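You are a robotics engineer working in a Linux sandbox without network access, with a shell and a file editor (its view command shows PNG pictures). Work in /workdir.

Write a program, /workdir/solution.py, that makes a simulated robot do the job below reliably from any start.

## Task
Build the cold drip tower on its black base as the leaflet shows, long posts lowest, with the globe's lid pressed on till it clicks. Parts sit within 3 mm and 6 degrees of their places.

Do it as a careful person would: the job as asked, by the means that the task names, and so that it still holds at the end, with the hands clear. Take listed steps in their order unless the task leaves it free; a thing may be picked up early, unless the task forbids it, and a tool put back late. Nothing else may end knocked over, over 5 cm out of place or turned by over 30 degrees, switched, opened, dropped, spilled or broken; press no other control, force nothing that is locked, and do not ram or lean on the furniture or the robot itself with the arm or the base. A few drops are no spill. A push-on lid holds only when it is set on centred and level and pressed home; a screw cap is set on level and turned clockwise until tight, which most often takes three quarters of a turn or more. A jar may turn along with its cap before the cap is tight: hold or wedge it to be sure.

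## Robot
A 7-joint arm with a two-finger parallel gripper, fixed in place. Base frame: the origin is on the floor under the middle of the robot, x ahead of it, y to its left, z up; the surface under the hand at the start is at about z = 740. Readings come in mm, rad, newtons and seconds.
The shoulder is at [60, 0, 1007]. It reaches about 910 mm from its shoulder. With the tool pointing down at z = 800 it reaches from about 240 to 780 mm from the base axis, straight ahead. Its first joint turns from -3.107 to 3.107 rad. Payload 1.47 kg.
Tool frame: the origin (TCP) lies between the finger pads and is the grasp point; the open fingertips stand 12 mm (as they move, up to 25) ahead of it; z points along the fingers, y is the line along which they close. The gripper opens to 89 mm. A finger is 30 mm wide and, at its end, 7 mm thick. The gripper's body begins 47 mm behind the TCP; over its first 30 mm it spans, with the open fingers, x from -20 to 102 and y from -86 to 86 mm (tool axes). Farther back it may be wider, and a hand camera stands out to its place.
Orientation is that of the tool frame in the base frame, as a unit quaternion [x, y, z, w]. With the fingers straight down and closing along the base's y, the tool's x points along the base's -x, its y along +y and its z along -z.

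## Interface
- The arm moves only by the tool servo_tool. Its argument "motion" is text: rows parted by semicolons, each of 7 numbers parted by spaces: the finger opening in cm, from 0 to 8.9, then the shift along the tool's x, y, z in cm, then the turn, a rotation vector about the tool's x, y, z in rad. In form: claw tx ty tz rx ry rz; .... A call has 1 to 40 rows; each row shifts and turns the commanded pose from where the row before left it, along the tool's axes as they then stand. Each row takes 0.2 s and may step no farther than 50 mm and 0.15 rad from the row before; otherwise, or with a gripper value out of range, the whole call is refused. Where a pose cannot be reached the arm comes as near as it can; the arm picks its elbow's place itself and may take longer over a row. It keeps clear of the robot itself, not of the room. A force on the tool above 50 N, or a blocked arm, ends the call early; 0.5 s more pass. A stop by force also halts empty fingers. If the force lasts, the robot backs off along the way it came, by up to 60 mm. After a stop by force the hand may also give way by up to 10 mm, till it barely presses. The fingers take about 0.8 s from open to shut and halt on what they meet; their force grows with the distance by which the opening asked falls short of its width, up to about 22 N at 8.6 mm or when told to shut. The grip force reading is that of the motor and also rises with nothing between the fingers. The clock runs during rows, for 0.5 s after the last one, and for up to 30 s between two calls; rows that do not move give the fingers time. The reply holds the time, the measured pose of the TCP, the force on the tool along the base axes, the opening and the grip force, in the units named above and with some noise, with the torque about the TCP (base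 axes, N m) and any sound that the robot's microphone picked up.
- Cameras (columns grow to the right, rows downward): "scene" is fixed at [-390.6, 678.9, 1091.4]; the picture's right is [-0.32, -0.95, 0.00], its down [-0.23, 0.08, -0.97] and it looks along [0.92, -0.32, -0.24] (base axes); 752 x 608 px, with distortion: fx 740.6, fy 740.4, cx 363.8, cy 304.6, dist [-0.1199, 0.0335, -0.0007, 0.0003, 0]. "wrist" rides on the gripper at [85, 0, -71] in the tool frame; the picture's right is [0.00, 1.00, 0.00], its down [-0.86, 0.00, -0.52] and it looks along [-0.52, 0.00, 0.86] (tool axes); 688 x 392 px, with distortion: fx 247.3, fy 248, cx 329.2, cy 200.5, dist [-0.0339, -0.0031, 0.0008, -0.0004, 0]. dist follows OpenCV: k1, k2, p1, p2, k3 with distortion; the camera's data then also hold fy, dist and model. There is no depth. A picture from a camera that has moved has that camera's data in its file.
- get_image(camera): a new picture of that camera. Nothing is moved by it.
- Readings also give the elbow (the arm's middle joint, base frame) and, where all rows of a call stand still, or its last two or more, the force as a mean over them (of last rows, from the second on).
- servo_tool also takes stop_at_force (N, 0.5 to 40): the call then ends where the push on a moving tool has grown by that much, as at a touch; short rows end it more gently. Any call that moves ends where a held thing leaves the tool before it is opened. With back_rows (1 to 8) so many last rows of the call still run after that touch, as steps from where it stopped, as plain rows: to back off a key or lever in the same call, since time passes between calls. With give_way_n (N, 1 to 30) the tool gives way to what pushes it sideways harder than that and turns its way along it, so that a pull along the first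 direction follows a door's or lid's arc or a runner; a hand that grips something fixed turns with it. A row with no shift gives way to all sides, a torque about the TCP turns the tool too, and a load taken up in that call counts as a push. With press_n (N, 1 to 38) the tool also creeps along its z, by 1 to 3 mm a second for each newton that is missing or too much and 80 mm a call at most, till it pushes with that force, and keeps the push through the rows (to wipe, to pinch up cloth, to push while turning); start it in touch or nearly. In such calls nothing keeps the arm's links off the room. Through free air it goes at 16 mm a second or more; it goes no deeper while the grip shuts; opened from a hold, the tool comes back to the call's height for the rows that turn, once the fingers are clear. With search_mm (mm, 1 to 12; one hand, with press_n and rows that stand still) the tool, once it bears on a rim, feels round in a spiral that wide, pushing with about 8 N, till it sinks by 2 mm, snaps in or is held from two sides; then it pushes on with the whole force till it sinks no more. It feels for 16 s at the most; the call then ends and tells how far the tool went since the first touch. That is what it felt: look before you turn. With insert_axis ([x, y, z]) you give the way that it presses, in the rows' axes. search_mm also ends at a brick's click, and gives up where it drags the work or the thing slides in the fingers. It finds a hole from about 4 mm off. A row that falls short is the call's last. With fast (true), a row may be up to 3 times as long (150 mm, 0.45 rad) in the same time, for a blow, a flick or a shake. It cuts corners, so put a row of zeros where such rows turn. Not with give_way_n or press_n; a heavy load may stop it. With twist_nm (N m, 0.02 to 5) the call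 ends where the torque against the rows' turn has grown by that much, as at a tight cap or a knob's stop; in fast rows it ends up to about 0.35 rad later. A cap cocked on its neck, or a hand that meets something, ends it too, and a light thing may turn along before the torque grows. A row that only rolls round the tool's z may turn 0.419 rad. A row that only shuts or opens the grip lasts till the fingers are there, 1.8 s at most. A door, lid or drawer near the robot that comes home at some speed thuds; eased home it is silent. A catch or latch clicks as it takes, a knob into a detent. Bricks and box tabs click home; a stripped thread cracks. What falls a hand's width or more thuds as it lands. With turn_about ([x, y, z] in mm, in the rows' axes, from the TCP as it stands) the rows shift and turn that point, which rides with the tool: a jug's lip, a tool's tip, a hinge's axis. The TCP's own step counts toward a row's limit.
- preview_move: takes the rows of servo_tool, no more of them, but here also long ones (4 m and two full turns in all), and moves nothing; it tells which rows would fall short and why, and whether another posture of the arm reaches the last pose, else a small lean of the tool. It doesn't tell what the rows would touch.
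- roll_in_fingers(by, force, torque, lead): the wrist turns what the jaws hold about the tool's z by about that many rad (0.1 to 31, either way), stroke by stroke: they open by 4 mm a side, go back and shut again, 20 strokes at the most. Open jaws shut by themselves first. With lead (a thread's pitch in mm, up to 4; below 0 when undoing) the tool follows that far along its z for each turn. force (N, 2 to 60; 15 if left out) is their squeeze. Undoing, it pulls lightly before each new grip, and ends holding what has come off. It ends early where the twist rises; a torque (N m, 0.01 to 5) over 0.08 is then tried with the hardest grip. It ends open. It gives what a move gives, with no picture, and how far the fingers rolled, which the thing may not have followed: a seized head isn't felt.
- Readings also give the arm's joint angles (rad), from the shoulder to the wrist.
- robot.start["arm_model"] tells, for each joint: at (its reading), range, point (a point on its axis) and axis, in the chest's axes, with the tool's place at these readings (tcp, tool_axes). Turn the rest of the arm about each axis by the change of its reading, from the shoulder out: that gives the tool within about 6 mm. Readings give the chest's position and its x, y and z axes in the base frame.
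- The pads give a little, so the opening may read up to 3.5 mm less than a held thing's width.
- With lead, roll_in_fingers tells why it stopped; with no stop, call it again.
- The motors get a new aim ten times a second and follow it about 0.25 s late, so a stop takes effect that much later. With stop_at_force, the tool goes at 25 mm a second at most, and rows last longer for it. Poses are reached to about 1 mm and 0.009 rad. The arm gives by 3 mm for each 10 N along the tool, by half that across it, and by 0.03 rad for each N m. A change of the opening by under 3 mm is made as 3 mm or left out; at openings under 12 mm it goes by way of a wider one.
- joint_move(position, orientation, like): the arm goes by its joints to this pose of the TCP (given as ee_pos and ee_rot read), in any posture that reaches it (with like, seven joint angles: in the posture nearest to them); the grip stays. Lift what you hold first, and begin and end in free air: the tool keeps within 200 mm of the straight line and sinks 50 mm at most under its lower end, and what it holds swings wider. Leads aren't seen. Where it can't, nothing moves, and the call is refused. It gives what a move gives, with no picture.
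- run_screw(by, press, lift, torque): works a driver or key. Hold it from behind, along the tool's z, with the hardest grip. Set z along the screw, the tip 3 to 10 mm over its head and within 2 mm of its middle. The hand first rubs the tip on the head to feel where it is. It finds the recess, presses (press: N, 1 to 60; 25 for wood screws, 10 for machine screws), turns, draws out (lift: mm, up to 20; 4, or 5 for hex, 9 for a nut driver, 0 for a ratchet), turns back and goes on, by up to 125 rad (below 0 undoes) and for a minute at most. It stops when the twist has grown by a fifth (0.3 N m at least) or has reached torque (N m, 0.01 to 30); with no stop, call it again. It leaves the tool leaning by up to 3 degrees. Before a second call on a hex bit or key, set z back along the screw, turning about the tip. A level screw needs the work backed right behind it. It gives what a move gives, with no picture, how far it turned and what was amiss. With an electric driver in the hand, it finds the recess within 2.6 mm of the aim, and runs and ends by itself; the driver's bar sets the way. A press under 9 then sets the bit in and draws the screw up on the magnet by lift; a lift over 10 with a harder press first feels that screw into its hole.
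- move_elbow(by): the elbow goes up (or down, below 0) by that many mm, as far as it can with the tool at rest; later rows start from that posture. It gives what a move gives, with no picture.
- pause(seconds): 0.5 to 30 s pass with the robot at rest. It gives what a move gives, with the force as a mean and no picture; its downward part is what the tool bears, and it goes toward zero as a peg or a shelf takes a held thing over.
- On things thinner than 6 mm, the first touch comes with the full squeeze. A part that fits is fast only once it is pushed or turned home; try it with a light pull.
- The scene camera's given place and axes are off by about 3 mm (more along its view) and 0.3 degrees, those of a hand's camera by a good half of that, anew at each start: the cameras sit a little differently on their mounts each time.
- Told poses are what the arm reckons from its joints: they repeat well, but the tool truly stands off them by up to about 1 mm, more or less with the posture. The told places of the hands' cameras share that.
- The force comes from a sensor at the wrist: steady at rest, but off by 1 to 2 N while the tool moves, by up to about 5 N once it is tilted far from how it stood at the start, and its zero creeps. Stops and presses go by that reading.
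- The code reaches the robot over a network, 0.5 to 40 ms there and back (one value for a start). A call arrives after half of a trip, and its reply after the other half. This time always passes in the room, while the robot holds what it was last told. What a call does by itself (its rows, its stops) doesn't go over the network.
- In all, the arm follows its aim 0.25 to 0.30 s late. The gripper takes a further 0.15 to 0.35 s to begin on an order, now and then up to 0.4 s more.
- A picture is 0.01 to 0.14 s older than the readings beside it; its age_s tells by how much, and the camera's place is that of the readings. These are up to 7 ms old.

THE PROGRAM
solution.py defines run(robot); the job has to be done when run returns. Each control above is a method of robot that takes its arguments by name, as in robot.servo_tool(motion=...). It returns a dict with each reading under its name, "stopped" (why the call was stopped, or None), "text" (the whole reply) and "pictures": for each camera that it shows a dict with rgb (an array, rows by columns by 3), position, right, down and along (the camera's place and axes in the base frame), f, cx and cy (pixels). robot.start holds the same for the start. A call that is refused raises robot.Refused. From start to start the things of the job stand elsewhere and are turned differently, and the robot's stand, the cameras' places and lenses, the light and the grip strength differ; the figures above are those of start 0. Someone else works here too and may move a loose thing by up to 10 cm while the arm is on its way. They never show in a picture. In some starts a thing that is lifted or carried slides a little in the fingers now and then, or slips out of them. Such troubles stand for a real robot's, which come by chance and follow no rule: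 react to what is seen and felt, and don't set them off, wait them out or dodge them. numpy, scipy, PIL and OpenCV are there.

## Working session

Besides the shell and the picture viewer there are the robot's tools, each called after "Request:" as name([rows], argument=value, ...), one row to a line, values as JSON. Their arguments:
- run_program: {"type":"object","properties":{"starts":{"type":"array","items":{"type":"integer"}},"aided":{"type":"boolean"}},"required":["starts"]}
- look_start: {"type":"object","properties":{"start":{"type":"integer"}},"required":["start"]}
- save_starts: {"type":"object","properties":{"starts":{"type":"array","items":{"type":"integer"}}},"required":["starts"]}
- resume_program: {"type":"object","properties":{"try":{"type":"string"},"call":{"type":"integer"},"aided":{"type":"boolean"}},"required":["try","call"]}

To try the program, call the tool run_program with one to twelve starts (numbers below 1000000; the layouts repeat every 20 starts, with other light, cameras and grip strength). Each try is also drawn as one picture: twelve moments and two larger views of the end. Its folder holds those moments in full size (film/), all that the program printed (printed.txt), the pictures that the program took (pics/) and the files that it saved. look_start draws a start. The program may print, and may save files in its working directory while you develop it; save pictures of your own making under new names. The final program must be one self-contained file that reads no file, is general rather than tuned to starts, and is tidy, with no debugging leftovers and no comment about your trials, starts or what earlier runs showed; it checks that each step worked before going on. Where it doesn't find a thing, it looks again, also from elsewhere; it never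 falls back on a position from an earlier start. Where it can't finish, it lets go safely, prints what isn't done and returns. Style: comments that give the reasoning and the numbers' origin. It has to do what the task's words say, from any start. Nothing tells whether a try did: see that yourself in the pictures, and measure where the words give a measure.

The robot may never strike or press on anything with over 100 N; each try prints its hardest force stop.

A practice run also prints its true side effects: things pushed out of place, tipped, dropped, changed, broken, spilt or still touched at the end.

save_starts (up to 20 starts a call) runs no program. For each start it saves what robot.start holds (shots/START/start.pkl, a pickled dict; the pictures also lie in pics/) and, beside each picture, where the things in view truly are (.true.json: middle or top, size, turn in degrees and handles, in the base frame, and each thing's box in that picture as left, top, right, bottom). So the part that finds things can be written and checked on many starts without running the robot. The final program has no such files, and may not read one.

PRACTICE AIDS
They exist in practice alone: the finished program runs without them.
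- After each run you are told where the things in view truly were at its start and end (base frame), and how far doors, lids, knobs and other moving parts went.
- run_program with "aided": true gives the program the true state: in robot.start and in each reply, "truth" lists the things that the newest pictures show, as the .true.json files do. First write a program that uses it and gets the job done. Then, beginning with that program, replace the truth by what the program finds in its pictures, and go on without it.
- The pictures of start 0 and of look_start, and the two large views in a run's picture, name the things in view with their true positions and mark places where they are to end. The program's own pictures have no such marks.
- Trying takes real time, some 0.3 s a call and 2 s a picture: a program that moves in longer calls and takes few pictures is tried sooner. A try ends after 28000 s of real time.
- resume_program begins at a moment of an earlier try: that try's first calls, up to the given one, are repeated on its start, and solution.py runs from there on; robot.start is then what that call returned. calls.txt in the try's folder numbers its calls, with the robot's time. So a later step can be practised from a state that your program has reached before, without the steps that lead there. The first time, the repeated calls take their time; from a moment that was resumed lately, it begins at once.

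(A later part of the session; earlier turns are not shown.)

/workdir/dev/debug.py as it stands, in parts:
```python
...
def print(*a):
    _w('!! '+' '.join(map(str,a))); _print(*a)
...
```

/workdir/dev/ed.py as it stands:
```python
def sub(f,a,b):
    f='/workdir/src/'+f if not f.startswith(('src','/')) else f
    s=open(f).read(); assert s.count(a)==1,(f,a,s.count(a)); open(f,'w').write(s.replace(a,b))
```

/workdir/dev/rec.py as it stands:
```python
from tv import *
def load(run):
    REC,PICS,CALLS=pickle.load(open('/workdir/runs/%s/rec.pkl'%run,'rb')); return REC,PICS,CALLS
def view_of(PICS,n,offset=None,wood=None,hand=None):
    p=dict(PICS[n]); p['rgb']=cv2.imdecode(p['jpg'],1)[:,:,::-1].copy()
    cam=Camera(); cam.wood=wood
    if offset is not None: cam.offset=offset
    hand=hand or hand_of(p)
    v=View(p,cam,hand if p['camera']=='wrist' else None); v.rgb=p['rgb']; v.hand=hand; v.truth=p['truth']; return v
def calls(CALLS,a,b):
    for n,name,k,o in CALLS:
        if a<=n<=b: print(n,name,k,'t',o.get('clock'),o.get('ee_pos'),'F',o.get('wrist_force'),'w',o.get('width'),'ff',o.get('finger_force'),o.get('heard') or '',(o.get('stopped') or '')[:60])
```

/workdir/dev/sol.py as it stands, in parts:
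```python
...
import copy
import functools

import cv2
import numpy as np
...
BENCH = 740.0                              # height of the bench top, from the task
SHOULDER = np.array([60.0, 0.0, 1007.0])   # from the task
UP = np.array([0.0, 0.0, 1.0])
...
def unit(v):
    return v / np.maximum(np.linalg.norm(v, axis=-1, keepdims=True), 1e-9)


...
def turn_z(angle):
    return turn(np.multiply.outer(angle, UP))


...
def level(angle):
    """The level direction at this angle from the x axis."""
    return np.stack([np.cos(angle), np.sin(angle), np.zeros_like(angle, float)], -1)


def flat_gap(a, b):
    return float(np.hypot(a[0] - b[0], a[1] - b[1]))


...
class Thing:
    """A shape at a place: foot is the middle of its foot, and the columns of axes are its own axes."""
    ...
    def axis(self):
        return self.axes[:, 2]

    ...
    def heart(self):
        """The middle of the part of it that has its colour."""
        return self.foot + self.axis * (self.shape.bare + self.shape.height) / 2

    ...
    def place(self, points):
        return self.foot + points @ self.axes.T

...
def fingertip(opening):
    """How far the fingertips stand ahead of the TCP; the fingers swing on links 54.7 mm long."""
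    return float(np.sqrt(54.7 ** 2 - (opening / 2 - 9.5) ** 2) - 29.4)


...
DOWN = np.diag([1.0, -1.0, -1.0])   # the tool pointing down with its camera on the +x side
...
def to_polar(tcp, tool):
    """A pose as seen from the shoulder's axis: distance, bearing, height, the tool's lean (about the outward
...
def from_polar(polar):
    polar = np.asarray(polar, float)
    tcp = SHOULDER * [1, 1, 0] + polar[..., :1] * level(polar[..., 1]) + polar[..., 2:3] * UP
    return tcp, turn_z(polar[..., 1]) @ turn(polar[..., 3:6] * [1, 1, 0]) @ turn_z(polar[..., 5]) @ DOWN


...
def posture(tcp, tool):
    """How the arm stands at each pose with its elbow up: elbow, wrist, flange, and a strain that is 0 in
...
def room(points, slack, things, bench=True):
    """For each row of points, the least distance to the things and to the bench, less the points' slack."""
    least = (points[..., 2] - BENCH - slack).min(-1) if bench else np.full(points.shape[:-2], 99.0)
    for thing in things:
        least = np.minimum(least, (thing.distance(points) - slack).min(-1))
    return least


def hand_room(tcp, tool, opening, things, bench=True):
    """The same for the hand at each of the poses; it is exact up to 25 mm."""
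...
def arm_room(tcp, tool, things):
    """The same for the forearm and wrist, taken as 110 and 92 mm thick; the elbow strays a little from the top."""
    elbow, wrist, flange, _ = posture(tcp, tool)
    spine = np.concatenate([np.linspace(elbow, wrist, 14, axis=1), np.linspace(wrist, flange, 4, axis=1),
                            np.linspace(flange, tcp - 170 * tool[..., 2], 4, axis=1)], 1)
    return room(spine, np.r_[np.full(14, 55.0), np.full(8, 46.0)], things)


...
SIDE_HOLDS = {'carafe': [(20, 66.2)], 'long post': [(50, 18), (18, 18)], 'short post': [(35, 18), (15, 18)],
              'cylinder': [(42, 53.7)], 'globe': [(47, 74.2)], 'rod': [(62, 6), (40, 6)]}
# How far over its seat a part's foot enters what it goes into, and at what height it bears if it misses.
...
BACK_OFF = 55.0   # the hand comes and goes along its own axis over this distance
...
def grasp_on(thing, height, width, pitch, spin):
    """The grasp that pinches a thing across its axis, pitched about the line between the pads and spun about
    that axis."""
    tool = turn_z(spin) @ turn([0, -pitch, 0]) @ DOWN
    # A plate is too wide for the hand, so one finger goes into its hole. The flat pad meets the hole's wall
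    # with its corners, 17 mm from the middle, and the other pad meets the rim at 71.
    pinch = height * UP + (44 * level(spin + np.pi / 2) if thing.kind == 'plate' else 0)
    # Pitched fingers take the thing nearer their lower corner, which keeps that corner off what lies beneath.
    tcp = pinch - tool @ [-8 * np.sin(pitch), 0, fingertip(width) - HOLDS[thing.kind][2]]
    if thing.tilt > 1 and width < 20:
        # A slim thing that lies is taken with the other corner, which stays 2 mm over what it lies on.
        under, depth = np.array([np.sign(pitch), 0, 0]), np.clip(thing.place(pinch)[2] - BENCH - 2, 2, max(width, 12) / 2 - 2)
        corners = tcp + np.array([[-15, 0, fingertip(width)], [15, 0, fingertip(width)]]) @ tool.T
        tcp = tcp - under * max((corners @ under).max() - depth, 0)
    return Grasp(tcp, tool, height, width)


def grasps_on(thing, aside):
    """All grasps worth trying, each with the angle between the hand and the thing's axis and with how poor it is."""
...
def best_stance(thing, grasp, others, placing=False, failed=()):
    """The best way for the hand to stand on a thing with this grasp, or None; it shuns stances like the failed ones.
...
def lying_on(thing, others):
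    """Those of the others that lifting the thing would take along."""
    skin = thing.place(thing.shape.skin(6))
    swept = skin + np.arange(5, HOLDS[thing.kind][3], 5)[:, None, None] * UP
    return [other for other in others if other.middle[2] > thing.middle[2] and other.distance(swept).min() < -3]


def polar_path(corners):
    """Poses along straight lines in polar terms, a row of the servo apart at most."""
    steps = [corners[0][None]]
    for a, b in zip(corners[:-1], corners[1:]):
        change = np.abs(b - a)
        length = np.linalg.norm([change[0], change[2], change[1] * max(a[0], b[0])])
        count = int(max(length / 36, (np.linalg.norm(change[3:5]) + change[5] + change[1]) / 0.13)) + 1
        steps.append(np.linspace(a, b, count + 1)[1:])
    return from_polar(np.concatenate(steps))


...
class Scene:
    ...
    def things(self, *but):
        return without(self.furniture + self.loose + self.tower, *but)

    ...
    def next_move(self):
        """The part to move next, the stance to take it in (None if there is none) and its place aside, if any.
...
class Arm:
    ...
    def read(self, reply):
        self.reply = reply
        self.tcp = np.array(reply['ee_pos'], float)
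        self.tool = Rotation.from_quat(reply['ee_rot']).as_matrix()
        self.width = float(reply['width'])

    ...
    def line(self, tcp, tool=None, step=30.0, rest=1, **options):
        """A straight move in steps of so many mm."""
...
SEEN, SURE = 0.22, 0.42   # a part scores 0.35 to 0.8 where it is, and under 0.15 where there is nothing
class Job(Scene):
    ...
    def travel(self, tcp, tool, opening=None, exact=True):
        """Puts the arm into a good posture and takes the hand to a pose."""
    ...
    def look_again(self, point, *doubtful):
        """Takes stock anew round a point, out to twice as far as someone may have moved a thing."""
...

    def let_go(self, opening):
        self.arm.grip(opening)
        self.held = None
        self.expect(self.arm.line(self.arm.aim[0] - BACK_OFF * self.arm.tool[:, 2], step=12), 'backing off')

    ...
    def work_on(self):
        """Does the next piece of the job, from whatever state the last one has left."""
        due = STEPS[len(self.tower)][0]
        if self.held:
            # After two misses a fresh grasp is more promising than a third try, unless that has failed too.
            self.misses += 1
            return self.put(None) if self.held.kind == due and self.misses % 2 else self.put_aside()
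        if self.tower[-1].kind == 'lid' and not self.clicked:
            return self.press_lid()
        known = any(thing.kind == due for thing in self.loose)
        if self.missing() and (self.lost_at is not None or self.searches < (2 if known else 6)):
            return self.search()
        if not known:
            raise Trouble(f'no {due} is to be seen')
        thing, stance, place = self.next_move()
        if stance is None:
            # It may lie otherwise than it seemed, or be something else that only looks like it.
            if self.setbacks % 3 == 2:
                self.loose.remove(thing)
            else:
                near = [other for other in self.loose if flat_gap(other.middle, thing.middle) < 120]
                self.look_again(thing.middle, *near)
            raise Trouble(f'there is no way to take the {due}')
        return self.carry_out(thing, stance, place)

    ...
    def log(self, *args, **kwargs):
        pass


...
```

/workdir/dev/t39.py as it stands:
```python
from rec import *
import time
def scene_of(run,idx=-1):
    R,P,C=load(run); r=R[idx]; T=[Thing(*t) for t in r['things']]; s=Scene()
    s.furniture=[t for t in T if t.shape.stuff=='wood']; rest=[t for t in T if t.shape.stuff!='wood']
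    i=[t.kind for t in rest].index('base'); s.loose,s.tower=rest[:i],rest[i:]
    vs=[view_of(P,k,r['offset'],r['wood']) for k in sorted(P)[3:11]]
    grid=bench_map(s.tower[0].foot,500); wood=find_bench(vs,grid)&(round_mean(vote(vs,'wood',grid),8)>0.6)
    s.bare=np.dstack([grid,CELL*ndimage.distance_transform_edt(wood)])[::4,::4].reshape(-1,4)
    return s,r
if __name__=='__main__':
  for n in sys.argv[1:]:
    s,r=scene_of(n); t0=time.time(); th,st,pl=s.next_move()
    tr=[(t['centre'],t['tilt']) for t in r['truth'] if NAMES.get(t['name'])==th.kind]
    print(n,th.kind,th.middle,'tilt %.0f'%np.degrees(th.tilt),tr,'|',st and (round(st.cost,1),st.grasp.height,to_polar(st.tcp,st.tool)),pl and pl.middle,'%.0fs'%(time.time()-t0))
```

```bash
cd /workdir/dev; cat > t40.py <<'E'
from t39 import *
s,r=scene_of(sys.argv[1]); th=[t for t in s.loose if t.kind==sys.argv[2]][0]; oth=s.things(th)
print(th.foot,th.axis,[(t.kind,t.foot) for t in s.furniture+s.tower[:1]], 'riders',[t.kind for t in lying_on(th,oth)])
itself=Thing(th.kind,(0,0,0))
for g,ang,poor in grasps_on(th,True):
    if ang<0.6: continue
    own=hand_room(g.tcp[None],g.tool[None],g.width+2,[itself],bench=False)[0]
    spins=np.radians(np.arange(0,360,10))+np.arctan2(th.axes[2,1],th.axes[2,0]); spun=th.axes@turn_z(spins)
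    tcp,tool=th.foot+spun@g.tcp,spun@g.tool; i=np.argmin(tool[:,2,2]); tcp,tool=tcp[i:i+1],tool[i:i+1]
    st=best_stance(th,g,oth)
    print('h',g.height,'ang %.0f'%np.degrees(ang),'own %.1f'%own,'bench %.1f %.1f'%(hand_room(tcp,tool,g.width,[])[0],hand_room(tcp,tool,g.width+8,[])[0]),'strain %.1f'%posture(tcp,tool)[3][0],'arm %.0f'%arm_room(tcp,tool,oth)[0],min((round(float(hand_room(tcp,tool,g.width+8,[o],False)[0])),o.kind) for o in oth),st and round(st.cost,1))
E
python3 t40.py 023_start261 rod | awk 'NR==1||NR%2==0||1' | grep -v "ang 4[08]\|ang 120\|ang 112" | cut -c1-260 | head -50
```

```text
[408.46 249.48 742.34] [ 0.66 -0.75  0.08] [('leaflet', array([737.36, 365.45, 740.  ])), ('rack', array([548.38, 259.62, 740.  ])), ('post stand', array([ 77.88, 581.12, 740.  ])), ('post stand', array([162.68, 665.99, 740.  ])), ('post stand', array([120.22,
h 90 ang 56 own 1.2 bench 3.4 3.5 strain 0.8 arm 25 (-9, 'rack') None
h 62 ang 56 own -1.0 bench 4.3 4.0 strain 0.8 arm 25 (-5, 'rack') None
h 40 ang 56 own 1.0 bench 3.2 2.9 strain 0.8 arm 25 (-5, 'rack') None
h 90 ang 56 own 1.2 bench 3.4 3.5 strain 0.0 arm 25 (-9, 'rack') None
h 62 ang 56 own -1.0 bench 4.3 4.0 strain 0.0 arm 25 (-5, 'rack') None
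h 40 ang 56 own 1.0 bench 3.2 2.9 strain 0.0 arm 25 (-5, 'rack') None
h 90 ang 64 own 1.2 bench 3.7 3.8 strain 0.7 arm 25 (-9, 'rack') None
h 62 ang 64 own -1.8 bench 4.5 4.2 strain 0.7 arm 25 (-5, 'rack') None
h 40 ang 64 own 1.0 bench 3.4 3.1 strain 0.6 arm 25 (-5, 'rack') None
h 90 ang 64 own 1.2 bench 3.7 3.8 strain 0.0 arm 25 (-9, 'rack') None
h 62 ang 64 own -1.8 bench 4.5 4.2 strain 0.0 arm 25 (-5, 'rack') None
h 40 ang 64 own 1.0 bench 3.4 3.1 strain 0.0 arm 25 (-5, 'rack') None
h 90 ang 72 own 1.2 bench 3.8 3.9 strain 0.6 arm 25 (-9, 'rack') None
h 62 ang 72 own -2.0 bench 4.7 4.3 strain 0.5 arm 25 (-8, 'plate') None
h 40 ang 72 own 1.0 bench 3.5 3.2 strain 0.5 arm 25 (-8, 'plate') None
h 90 ang 72 own 1.2 bench 3.8 3.9 strain 0.0 arm 25 (-9, 'rack') None
h 62 ang 72 own -2.0 bench 4.7 4.3 strain 0.0 arm 25 (-5, 'rack') None
h 40 ang 72 own 1.0 bench 3.5 3.2 strain 0.0 arm 25 (-5, 'rack') None
h 90 ang 80 own 1.2 bench 4.0 4.1 strain 0.4 arm 25 (-9, 'rack') None
h 62 ang 80 own -3.0 bench 4.8 4.5 strain 0.3 arm 25 (-8, 'plate') None
h 40 ang 80 own 1.0 bench 3.7 3.3 strain 0.3 arm 25 (-7, 'plate') None
h 90 ang 80 own 1.2 bench 4.0 4.1 strain 0.0 arm 25 (-9, 'rack') None
h 62 ang 80 own -3.0 bench 4.8 4.5 strain 0.0 arm 25 (-5, 'rack') None
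h 40 ang 80 own 1.0 bench 3.7 3.3 strain 0.0 arm 25 (-5, 'rack') None
h 90 ang 88 own 1.2 bench 3.5 3.6 strain 0.1 arm 25 (-9, 'rack') None
h 62 ang 88 own -3.0 bench 3.6 3.3 strain 0.0 arm 21 (-8, 'plate') None
h 40 ang 88 own 1.0 bench 2.5 2.2 strain 0.0 arm 0 (-8, 'carafe') None
h 90 ang 88 own 1.2 bench 3.5 3.6 strain 0.0 arm 25 (-9, 'rack') None
h 62 ang 88 own -3.0 bench 3.6 3.3 strain 0.0 arm 21 (-5, 'rack') None
h 40 ang 88 own 1.0 bench 2.5 2.2 strain 0.0 arm 0 (-6, 'plate') None
h 90 ang 96 own 1.2 bench 2.6 2.7 strain 0.0 arm 20 (-10, 'rack') None
h 62 ang 96 own -3.5 bench 2.6 2.3 strain 0.0 arm -5 (-8, 'plate') None
h 40 ang 96 own 1.0 bench 1.5 1.2 strain 0.0 arm -25 (-10, 'carafe') None
h 90 ang 96 own 1.2 bench 2.6 2.7 strain 0.0 arm 20 (-10, 'rack') None
h 62 ang 96 own -3.5 bench 2.6 2.3 strain 0.0 arm -5 (-6, 'plate') None
h 40 ang 96 own 1.0 bench 1.5 1.2 strain 0.0 arm -25 (-8, 'short post') None
h 90 ang 104 own 1.2 bench 1.9 2.0 strain 0.0 arm -9 (-10, 'rack') None
h 62 ang 104 own -3.5 bench 2.7 2.4 strain 0.0 arm -32 (-14, 'carafe') None
h 40 ang 104 own 1.0 bench 1.6 1.3 strain 0.0 arm -43 (-17, 'carafe') None
h 90 ang 104 own 1.2 bench 1.9 2.0 strain 0.2 arm -9 (-10, 'rack') None
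h 62 ang 104 own -3.5 bench 2.7 2.4 strain 0.3 arm -32 (-9, 'short post') None
h 40 ang 104 own 1.0 bench 1.6 1.3 strain 0.3 arm -43 (-8, 'plate') None
```

```bash
cd /workdir/dev; cat mc.py; python3 - <<'E'
from ed import sub
sub('40_plan.py',"'rod': [(62, 6), (40, 6)]}","'rod': [(56, 6), (36, 6)]}")
sub('40_plan.py','''        under, depth = np.array([np.sign(pitch), 0, 0]), np.clip(thing.place(pinch)[2] - BENCH - 2, 2, max(width, 12) / 2 - 2)
''','''        under = np.array([np.sign(pitch), 0, 0])
        depth = np.clip(thing.place(pinch)[2] - BENCH, 4, max(width / 2, 6)) - 2
''')
sub('40_plan.py','''def polar_path(corners):''','''def plan_shove(thing, others):
    """A level stroke of the shut fingertips that pushes a part about 45 mm toward free room: the hand's first
    place, its axes and its last place. Gives None if there is no room even for that."""
    skin = thing.place(thing.shape.skin(5))
    ways = level(np.radians(np.arange(0, 360, 15)))
    clear = room(skin + np.multiply.outer([0, 15, 30, 45], ways)[:, :, None], 0, others, bench=False)
    ends = thing.heart + 45 * ways
    base = [other for other in others if other.kind == 'base'][0]
    # The hand needs about 200 mm from the tower's middle, and works best 470 mm from the shoulder's axis.
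    worth = (np.minimum(clear[-1], 30) + np.minimum(np.linalg.norm((ends - base.foot)[:, :2], axis=1), 200) / 3
             - np.abs(np.linalg.norm((ends - SHOULDER)[:, :2], axis=1) - 470) / 6)
    leans = np.unique(np.multiply.outer([0, 0.4, 0.8], ways[::3, :2]).reshape(-1, 2), axis=0)
    polars = np.array([[*to_polar(thing.heart, DOWN)[:3], *lean, twist] for lean in leans
                       for twist in np.arange(-2, 2.1, 0.5)])
    tools = from_polar(polars)[1]
    # The TCP for which the fingertips stand under the part's heart, their lowest corner level with its lowest point.
    under = np.r_[thing.heart[:2], skin[:, 2].min()] - fingertip(0) * tools[..., 2]
    under[:, 2] += np.abs(tools[:, 2, :2]) @ [15, 7]
    for i in np.argsort(-worth):
        if clear[1:, i].min() < min(clear[0, i], 0) - 1:   # it would push something else along
            continue
        # The fingertips pass over what the part lies on, or else over the posts' board or a plate beside it.
        for lift, back in itertools.product((3, 13), thing.shape.radius + np.array([12, 22, 40, 65])):
            first, last = (under + lift * UP + along * ways[i] for along in (-back, 35 - min(back, 35) / 2))
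            fits = np.arange(len(tools))
            for share, off in itertools.product((0, 1, 0.3, 0.6), (0, 25, BACK_OFF)):
                if len(fits):
                    tcp, tool = (first + share * (last - first) - off * tools[..., 2])[fits], tools[fits]
                    fits = fits[(hand_room(tcp, tool, 0, others + [thing] * (share == 0)) > 1.5)
                                & (arm_room(tcp, tool, others) > 0) & (posture(tcp, tool)[3] < 0.9)]
            if len(fits):
                j = fits[np.argmin(np.linalg.norm(polars[fits, 3:] * [1, 1, 0.3], axis=1))]
                return first[j], tools[j], last[j]
    return None


def polar_path(corners):''')
sub('00_head.py',"import functools\n","import functools\nimport itertools\n")
E
cd ..; cat src/[0-9]*.py > dev/sol.py; cd dev; cat > t41.py <<'E'
from t39 import *
for n,k in (('023_start279','rod'),('023_start260','rod'),('023_start261','rod'),('023_start276','disc'),('023_start278','cylinder'),('021_start243','short post')):
    s,r=scene_of(n)
    for th in [t for t in s.loose if t.kind==k and t.tilt>.1]:
        t0=time.time(); p=plan_shove(th,s.things(th)); print(n,th.heart,th.axis,p and (p[0],p[2]-p[0],to_polar(p[0],p[1])[3:]),'%.0fs'%(time.time()-t0))
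        if p:
            th.foot+=45*unit(p[2]-p[0]); m=s.next_move(); print('    then',m[0].kind,m[1] and m[1].cost,m[2] and m[2].middle)
E
python3 t41.py
```

```text
# Monte Carlo: a part dropped at a random place on its way; can the planner get it onto the tower?
from t12 import *
import copy,collections,re
TILTS={'carafe':[106,106,0],'long post':[90],'short post':[90],'plate':[0],'cylinder':[70,70,90],'disc':[0,119],'spreader':[0],'lid':[0],'globe':[20,59],'rod':[86]}
def states(n):
    """scene before each step, with the part that goes there"""
    f='/tmp/mc_%d.pkl'%n
    dump=lambda ts:[(t.kind,t.foot.copy(),t.axes.copy()) for t in ts]
    import os
    if not os.path.exists(f):
        sc=scene_of(W[n]); out=[]
        while len(sc.tower)<len(STEPS):
            thing,stance,place=sc.next_move(); sc.loose.remove(thing)
            if place: sc.loose.append(place); sc.set_aside.append(thing.kind); sc.foreseen=False
            else: out.append((dump([thing]),dump(sc.loose),dump(sc.tower))); sc.tower.append(goal_on(sc.tower))
        pickle.dump(out,open(f,'wb'))
    return pickle.load(open(f,'rb'))
def dropped(n,step,seed):
    rng=np.random.default_rng(seed); sc=scene_of(W[n]); (t,),loose,tower=states(n)[step]
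    t=Thing(*t); sc.loose=[Thing(*x) for x in loose]; sc.tower=[Thing(*x) for x in tower]; sc.foreseen=True
    for _ in range(300):
        p=t.foot+rng.random()*(sc.tower[0].foot-t.foot)+rng.normal(size=3)*60; tilt=rng.choice(TILTS[t.kind])
        x=Thing(t.kind,[0,0,0],turn(np.radians(tilt)*level(rng.random()*6.283))@turn_z(rng.random()*6.283)); x.foot+=p-x.middle
        pts=x.place(x.shape.skin(4)); x.foot[2]+=BENCH-pts[:,2].min()
        for lift in (0,10.5) if t.kind.endswith('post') or t.kind=='rod' else (0,):
            y=x.copy(lift)
            if lift and not any(o.kind=='post stand' and flat_gap(o.foot,y.middle)<38 for o in sc.furniture): continue
            pts=y.place(y.shape.skin(4))
            if min(o.distance(pts).min() for o in sc.things())>0.2: sc.loose.append(y); return sc,y,tilt,lift
    return None,None,None,None
def solve(sc):
    n0=len(sc.tower); out=[]
    for _ in range(5):
        thing,stance,place=sc.next_move()
        if stance is None: return False,out+['NO %s'%thing.kind]
        sc.loose.remove(thing)
        if place is None:
            out.append('%.1f'%stance.cost); sc.tower.append(goal_on(sc.tower))
            if not any(t.tilt>0.1 and t.kind==thing.kind for t in sc.loose) : return True,out
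        else:
            out.append('aside %s %.1f tilt %.0f'%(thing.kind,stance.cost,np.degrees(place.tilt))); sc.set_aside.append(thing.kind); sc.foreseen=False
            sc.loose.append(Thing(place.kind,np.r_[place.middle[:2],BENCH]) if 0.1<place.tilt<0.87 else place)
    return False,out
if __name__=='__main__':
    stat=collections.defaultdict(list); pat=sys.argv[1]; reps=int(sys.argv[2])
    for n in [n for n in sorted(W) if n!=12 and n%2==int(sys.argv[3])]:
        for step in range(15):
            kind=STEPS[step+1][0]
            if not re.search(pat,kind): continue
            for r in range(reps):
                sc,y,tilt,lift=dropped(n,step,n*1000+step*10+r)
                if sc is None: continue
                t0=time.time(); ok,out=solve(sc); stat[kind,tilt,lift].append((ok,sum('aside' in o for o in out),max([float(x) for o in out for x in re.findall(r'\d+\.\d',o)] or [0])))
                if not ok or '-v' in sys.argv: print(n,step,r,kind,tilt,lift,'r %.0f tower %.0f'%(flat_gap(y.middle,SHOULDER),flat_gap(y.middle,sc.tower[0].foot)),ok,out,'%.0fs'%(time.time()-t0),flush=True)
    for k,v in sorted(stat.items()): print(k,sum(x[0] for x in v),'/',len(v),'asides %.1f'%np.mean([x[1] for x in v]),'worst',sorted(x[2] for x in v)[-5:])
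023_start279 [620.61 108.69 748.41] [-0.3   0.95  0.05] None 8s
023_start260 [542.3  286.77 765.5 ] [-0.22  0.96  0.17] (array([565.98, 286.39, 789.75]), array([-32.1, -32.1,   0. ]), array([ 0.8 ,  0.02, -0.98])) 5s
    then rod None None
023_start261 [466.91 182.72 749.2 ] [ 0.66 -0.75  0.08] (array([445.27, 192.98, 780.84]), array([ 25.2 , -43.65,   0.  ]), array([ 0.54, -0.59, -1.54])) 3s
    then rod 5.913233290833228 None
023_start276 [582.17  87.74 753.03] [-0.19 -0.84 -0.51] (array([542.64,  89.09, 769.24]), array([ 50.9 , -13.64,   0.  ]), array([ 0.28, -0.29, -0.52])) 0s
    then spreader 0.2691634214254732 [635.92 -18.56 748.  ]
023_start278 [ 962.91 -208.91  765.02] [-0.79  0.62  0.01] None 4s
021_start243 [227.05 449.55 749.08] [-0.73 -0.68  0.03] (array([250.64, 465.51, 781.11]), array([-50.45,   0.  ,   0.  ]), array([-0.58,  0.55, -1.97])) 0s
    then short post None None
```

```bash
cd /workdir; cmp solution.py dev/final_018.py && echo "solution.py = verified fallback"; grep -n "def plan_shove" -A36 src/40_plan.py; grep -n "strewn" src/60_job.py; cat src/[0-9]*.py > dev/sol.py; python3 dev/lint.py dev/sol.py | grep -v "unused local"
```

```text
solution.py = verified fallback
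229:def plan_shove(thing, others):
230-    """A level stroke of the shut fingertips that pushes a part about 45 mm toward free room: the hand's first
231-    place, its axes and its last place. Gives None if there is no room even for that."""
232-    skin = thing.place(thing.shape.skin(5))
233-    ways = level(np.radians(np.arange(0, 360, 15)))
234-    clear = room(skin + np.multiply.outer([0, 15, 30, 45], ways)[:, :, None], 0, others, bench=False)
235-    ends = thing.heart + 45 * ways
236-    base = [other for other in others if other.kind == 'base'][0]
237-    # The hand needs about 200 mm from the tower's middle, and works best 470 mm from the shoulder's axis.
238-    worth = (np.minimum(clear[-1], 30) + np.minimum(np.linalg.norm((ends - base.foot)[:, :2], axis=1), 200) / 3
239-             - np.abs(np.linalg.norm((ends - SHOULDER)[:, :2], axis=1) - 470) / 6)
240-    leans = np.unique(np.multiply.outer([0, 0.4, 0.8], ways[::3, :2]).reshape(-1, 2), axis=0)
241-    polars = np.array([[*to_polar(thing.heart, DOWN)[:3], *lean, twist] for lean in leans
242-                       for twist in np.arange(-2, 2.1, 0.5)])
243-    tools = from_polar(polars)[1]
244-    # The TCP for which the fingertips stand under the part's heart, their lowest corner level with its lowest point.
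245-    under = np.r_[thing.heart[:2], skin[:, 2].min()] - fingertip(0) * tools[..., 2]
246-    under[:, 2] += np.abs(tools[:, 2, :2]) @ [15, 7]
247-    for i in np.argsort(-worth):
248-        if clear[1:, i].min() < min(clear[0, i], 0) - 1:   # it would push something else along
249-            continue
250-        # The fingertips pass over what the part lies on, or else over the posts' board or a plate beside it.
251-        for lift, back in itertools.product((3, 13), thing.shape.radius + np.array([12, 22, 40, 65])):
252-            first, last = (under + lift * UP + along * ways[i] for along in (-back, 35 - min(back, 35) / 2))
253-            fits = np.arange(len(tools))
254-            for share, off in itertools.product((0, 1, 0.3, 0.6), (0, 25, BACK_OFF)):
255-                if len(fits):
256-                    tcp, tool = (first + share * (last - first) - off * tools[..., 2])[fits], tools[fits]
257-                    fits = fits[(hand_room(tcp, tool, 0, others + [thing] * (share == 0)) > 1.5)
258-                                & (arm_room(tcp, tool, others) > 0) & (posture(tcp, tool)[3] < 0.9)]
259-            if len(fits):
260-                j = fits[np.argmin(np.linalg.norm(polars[fits, 3:] * [1, 1, 0.3], axis=1))]
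261-                return first[j], tools[j], last[j]
262-    return None
263-
264-
265-def polar_path(corners):
20:        self.strewn = False    # whether parts may lie in ways in which they were not laid out
38:                self.held, self.lost_at, self.strewn = None, np.r_[thing.foot[:2], BENCH + 20], True
150:        for thing in find_parts(self.missing(), views, grid, allowed, self.things(), self.strewn, floor):
200:            return self.search_tower() if self.strewn else None
407:            self.strewn = True
448:        self.strewn = True
unused globals ['plan_shove']
unused methods []
unread attrs set()
long [2002]
```

```bash
cd /workdir/dev; python3 - <<'E'
from ed import sub
s=open('/workdir/src/40_plan.py').read()
a=s.index('def plan_shove'); b=s.index('def polar_path')
s=s[:a]+'''def plan_shove(thing, others):
    """A level stroke of the shut fingertips that pushes a part about 45 mm toward free room: the hand's first
    place, its axes and its last place. Gives None if there is no room even for that."""
    skin = thing.place(thing.shape.skin(5))
    ways = level(np.radians(np.arange(0, 360, 15)))
    clear = room(skin + np.multiply.outer([0, 15, 30, 45], ways)[:, :, None], 0, others, bench=False)
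    base = next(other for other in others if other.kind == 'base')
    # The hand has room from about 200 mm off the tower's middle, and works best 470 mm from the shoulder's axis.
    worth = [min(gap, 30) + min(flat_gap(end, base.foot), 200) / 3 - abs(flat_gap(end, SHOULDER) - 470) / 6
             for gap, end in zip(clear[-1], thing.heart + 45 * ways)]
    # Hands that are nearly upright and little twisted come first.
    leans = [(0, 0), *(0.4 * ways[::3, :2]), *(0.8 * ways[::3, :2])]
    tools = from_polar([[*to_polar(thing.heart, DOWN)[:3], *lean, twist] for lean in leans
                        for twist in sorted(np.arange(-2, 2.1, 0.5), key=abs)])[1]
    lowest = np.r_[thing.heart[:2], skin[:, 2].min()] - fingertip(0) * tools[..., 2]
    lowest[:, 2] += np.abs(tools[:, 2, :2]) @ [15, 7]   # for the fingertips' lowest corner
    # The fingertips pass just over what the part lies on, or else over the posts' board or a plate beside it.
    for i, lift in itertools.product(np.argsort(worth)[::-1], (3, 13)):
        if clear[1:, i].min() < min(clear[0, i], 0) - 1:   # it would push something else along
            continue
        first, fits = lowest + lift * UP, np.arange(len(tools))
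        for _ in range(20):
            first[hand_room(first, tools, 0, [thing], bench=False) < 3] -= 5 * ways[i]
        for along, off in itertools.product((0, 50, 17, 34), (0, 25, BACK_OFF)):
            tcp, tool = (first + along * ways[i] - off * tools[..., 2])[fits], tools[fits]
            fits = fits[(hand_room(tcp, tool, 0, others if along else others + [thing]) > 1.5)
                        & (arm_room(tcp, tool, others) > 0) & (posture(tcp, tool)[3] < 0.9)]
        if len(fits):
            return first[fits[0]], tools[fits[0]], first[fits[0]] + 50 * ways[i]
    return None


'''+s[b:]
open('/workdir/src/40_plan.py','w').write(s)
sub('60_job.py','''    def let_go(self, opening):''','''    def shove(self, thing, first, tool, last):
        """Pushes a fallen part out of a spot where the fingers do not fit round it, and finds it again."""
        arm = self.arm
        self.log('shove', thing, first=first, stroke=last - first, polar=to_polar(first, tool))
        self.travel(first - BACK_OFF * tool[:, 2], tool, 0)
        if not arm.line(first, step=8, stop_at_force=6):
            arm.line(last, step=4, stop_at_force=6)
        self.let_go(0)
        self.look_again(thing.middle, thing)

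    def let_go(self, opening):''')
sub('60_job.py','''            # It may lie otherwise than it seemed, or be something else that only looks like it.
            if self.setbacks % 3 == 2:
                self.loose.remove(thing)
            else:
''','''            # It may be hemmed in, lie otherwise than it seemed, or be something else that only looks like it.
            stroke = self.strewn and thing.score > SURE and plan_shove(thing, self.things(thing))
            if stroke:
                self.shove(thing, *stroke)
            elif self.setbacks % 3 == 2:
                self.loose.remove(thing)
            else:
''')
s=open('mc.py').read()
s=s.replace("""    for _ in range(5):
        thing,stance,place=sc.next_move()
        if stance is None: return False,out+['NO %s'%thing.kind]
""","""    for _ in range(7):
        thing,stance,place=sc.next_move()
        if stance is None:
            p=plan_shove(thing,sc.things(thing))
            if not p: return False,out+['NO %s'%thing.kind]
            thing.foot+=.9*(p[2]-p[0]); out.append('shove'); continue
""").replace("if not ok or '-v' in sys.argv","if not ok or 'shove' in out or '-v' in sys.argv")
open('mc.py','w').write(s)
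E
cd ..; cat src/[0-9]*.py > dev/sol.py; cd dev; python3 t41.py; grep -n "\.score" ../src/*.py | cut -c1-150
```

```text
023_start279 [620.61 108.69 748.41] [-0.3   0.95  0.05] None 7s
023_start260 [542.3  286.77 765.5 ] [-0.22  0.96  0.17] (array([568.95, 289.36, 789.75]), array([-35.36, -35.36,   0.  ]), array([ 0.8 ,  0.02, -0.98])) 3s
    then rod None None
023_start261 [466.91 182.72 749.2 ] [ 0.66 -0.75  0.08] (array([425.31, 201.67, 771.15]), array([ 35.36, -35.36,   0.  ]), array([ 0.52, -0.61, -0.08])) 2s
    then rod None None
023_start276 [582.17  87.74 753.03] [-0.19 -0.84 -0.51] (array([540.28,  89.99, 770.17]), array([ 48.3 , -12.94,   0.  ]), array([ 0.4 , -0.01, -0.52])) 0s
    then spreader 0.2691634214254732 [635.92 -18.56 748.  ]
023_start278 [ 962.91 -208.91  765.02] [-0.79  0.62  0.01] None 8s
021_start243 [227.05 449.55 749.08] [-0.73 -0.68  0.03] (array([274.35, 463.88, 780.83]), array([-48.3 , -12.94,   0.  ]), array([0.26, 0.3 , 0.08])) 1s
    then short post 5.502229481415352 None
../src/30_find.py:150:    thing.score = np.sqrt(settle(thing, views, others) * likeness(thing, views, others))
../src/30_find.py:161:    return max(rated(glass, views, others), trial, key=lambda thing: thing.score)
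../src/30_find.py:269:        return thing.score * (1 - 0.4 * ramp(flat_gap(thing.foot, bases[0].foot), 480, 650) if bases else 1)
../src/60_job.py:102:            if found and (found[0].score > SURE or len(views) > 3):
../src/60_job.py:138:        for thing in [thing for thing in self.loose if thing.score < SURE or thing.tilt > 0.1]:
../src/60_job.py:153:            self.log('found', thing, score=thing.score, view=views[-1])
../src/60_job.py:335:            if not found or found[0].score < SURE:
../src/60_job.py:523:            stroke = self.strewn and thing.score > SURE and plan_shove(thing, self.things(thing))
```

```bash
cd /workdir && wc -l src/*.py solution.py && cmp solution.py dev/final_018.py && ls dev | head -100
```

```text
    66 src/00_head.py
   188 src/10_parts.py
   304 src/20_see.py
   365 src/30_find.py
   339 src/40_plan.py
   150 src/45_order.py
   103 src/50_arm.py
   575 src/60_job.py
  1841 solution.py
  3931 total
aided0.py
build.sh
data.py
debug.py
dropper.py
drops.py
ed.py
ends.py
final.sh
final_018.py
lib0.py
lib1.py
lint.py
ls.py
mc.py
mk.sh
mkworlds.py
mont.py
rec.py
seat.py
shapefit.py
sol.py
src_017
src_018
t1.py
t10.py
t11.py
t12.py
t13.py
t14.py
t15.py
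t16.py
t17.py
t18.py
t19.py
t2.py
t20.py
t21.py
t22.py
t23.py
t3.py
t30.py
t31.py
t32.py
t33.py
t34.py
t35.py
t36.py
t37.py
t38.py
t39.py
t4.py
t40.py
t41.py
t5.py
t6.py
t7.py
t8.py
t9.py
tv.py
util.py
worlds.pkl
```

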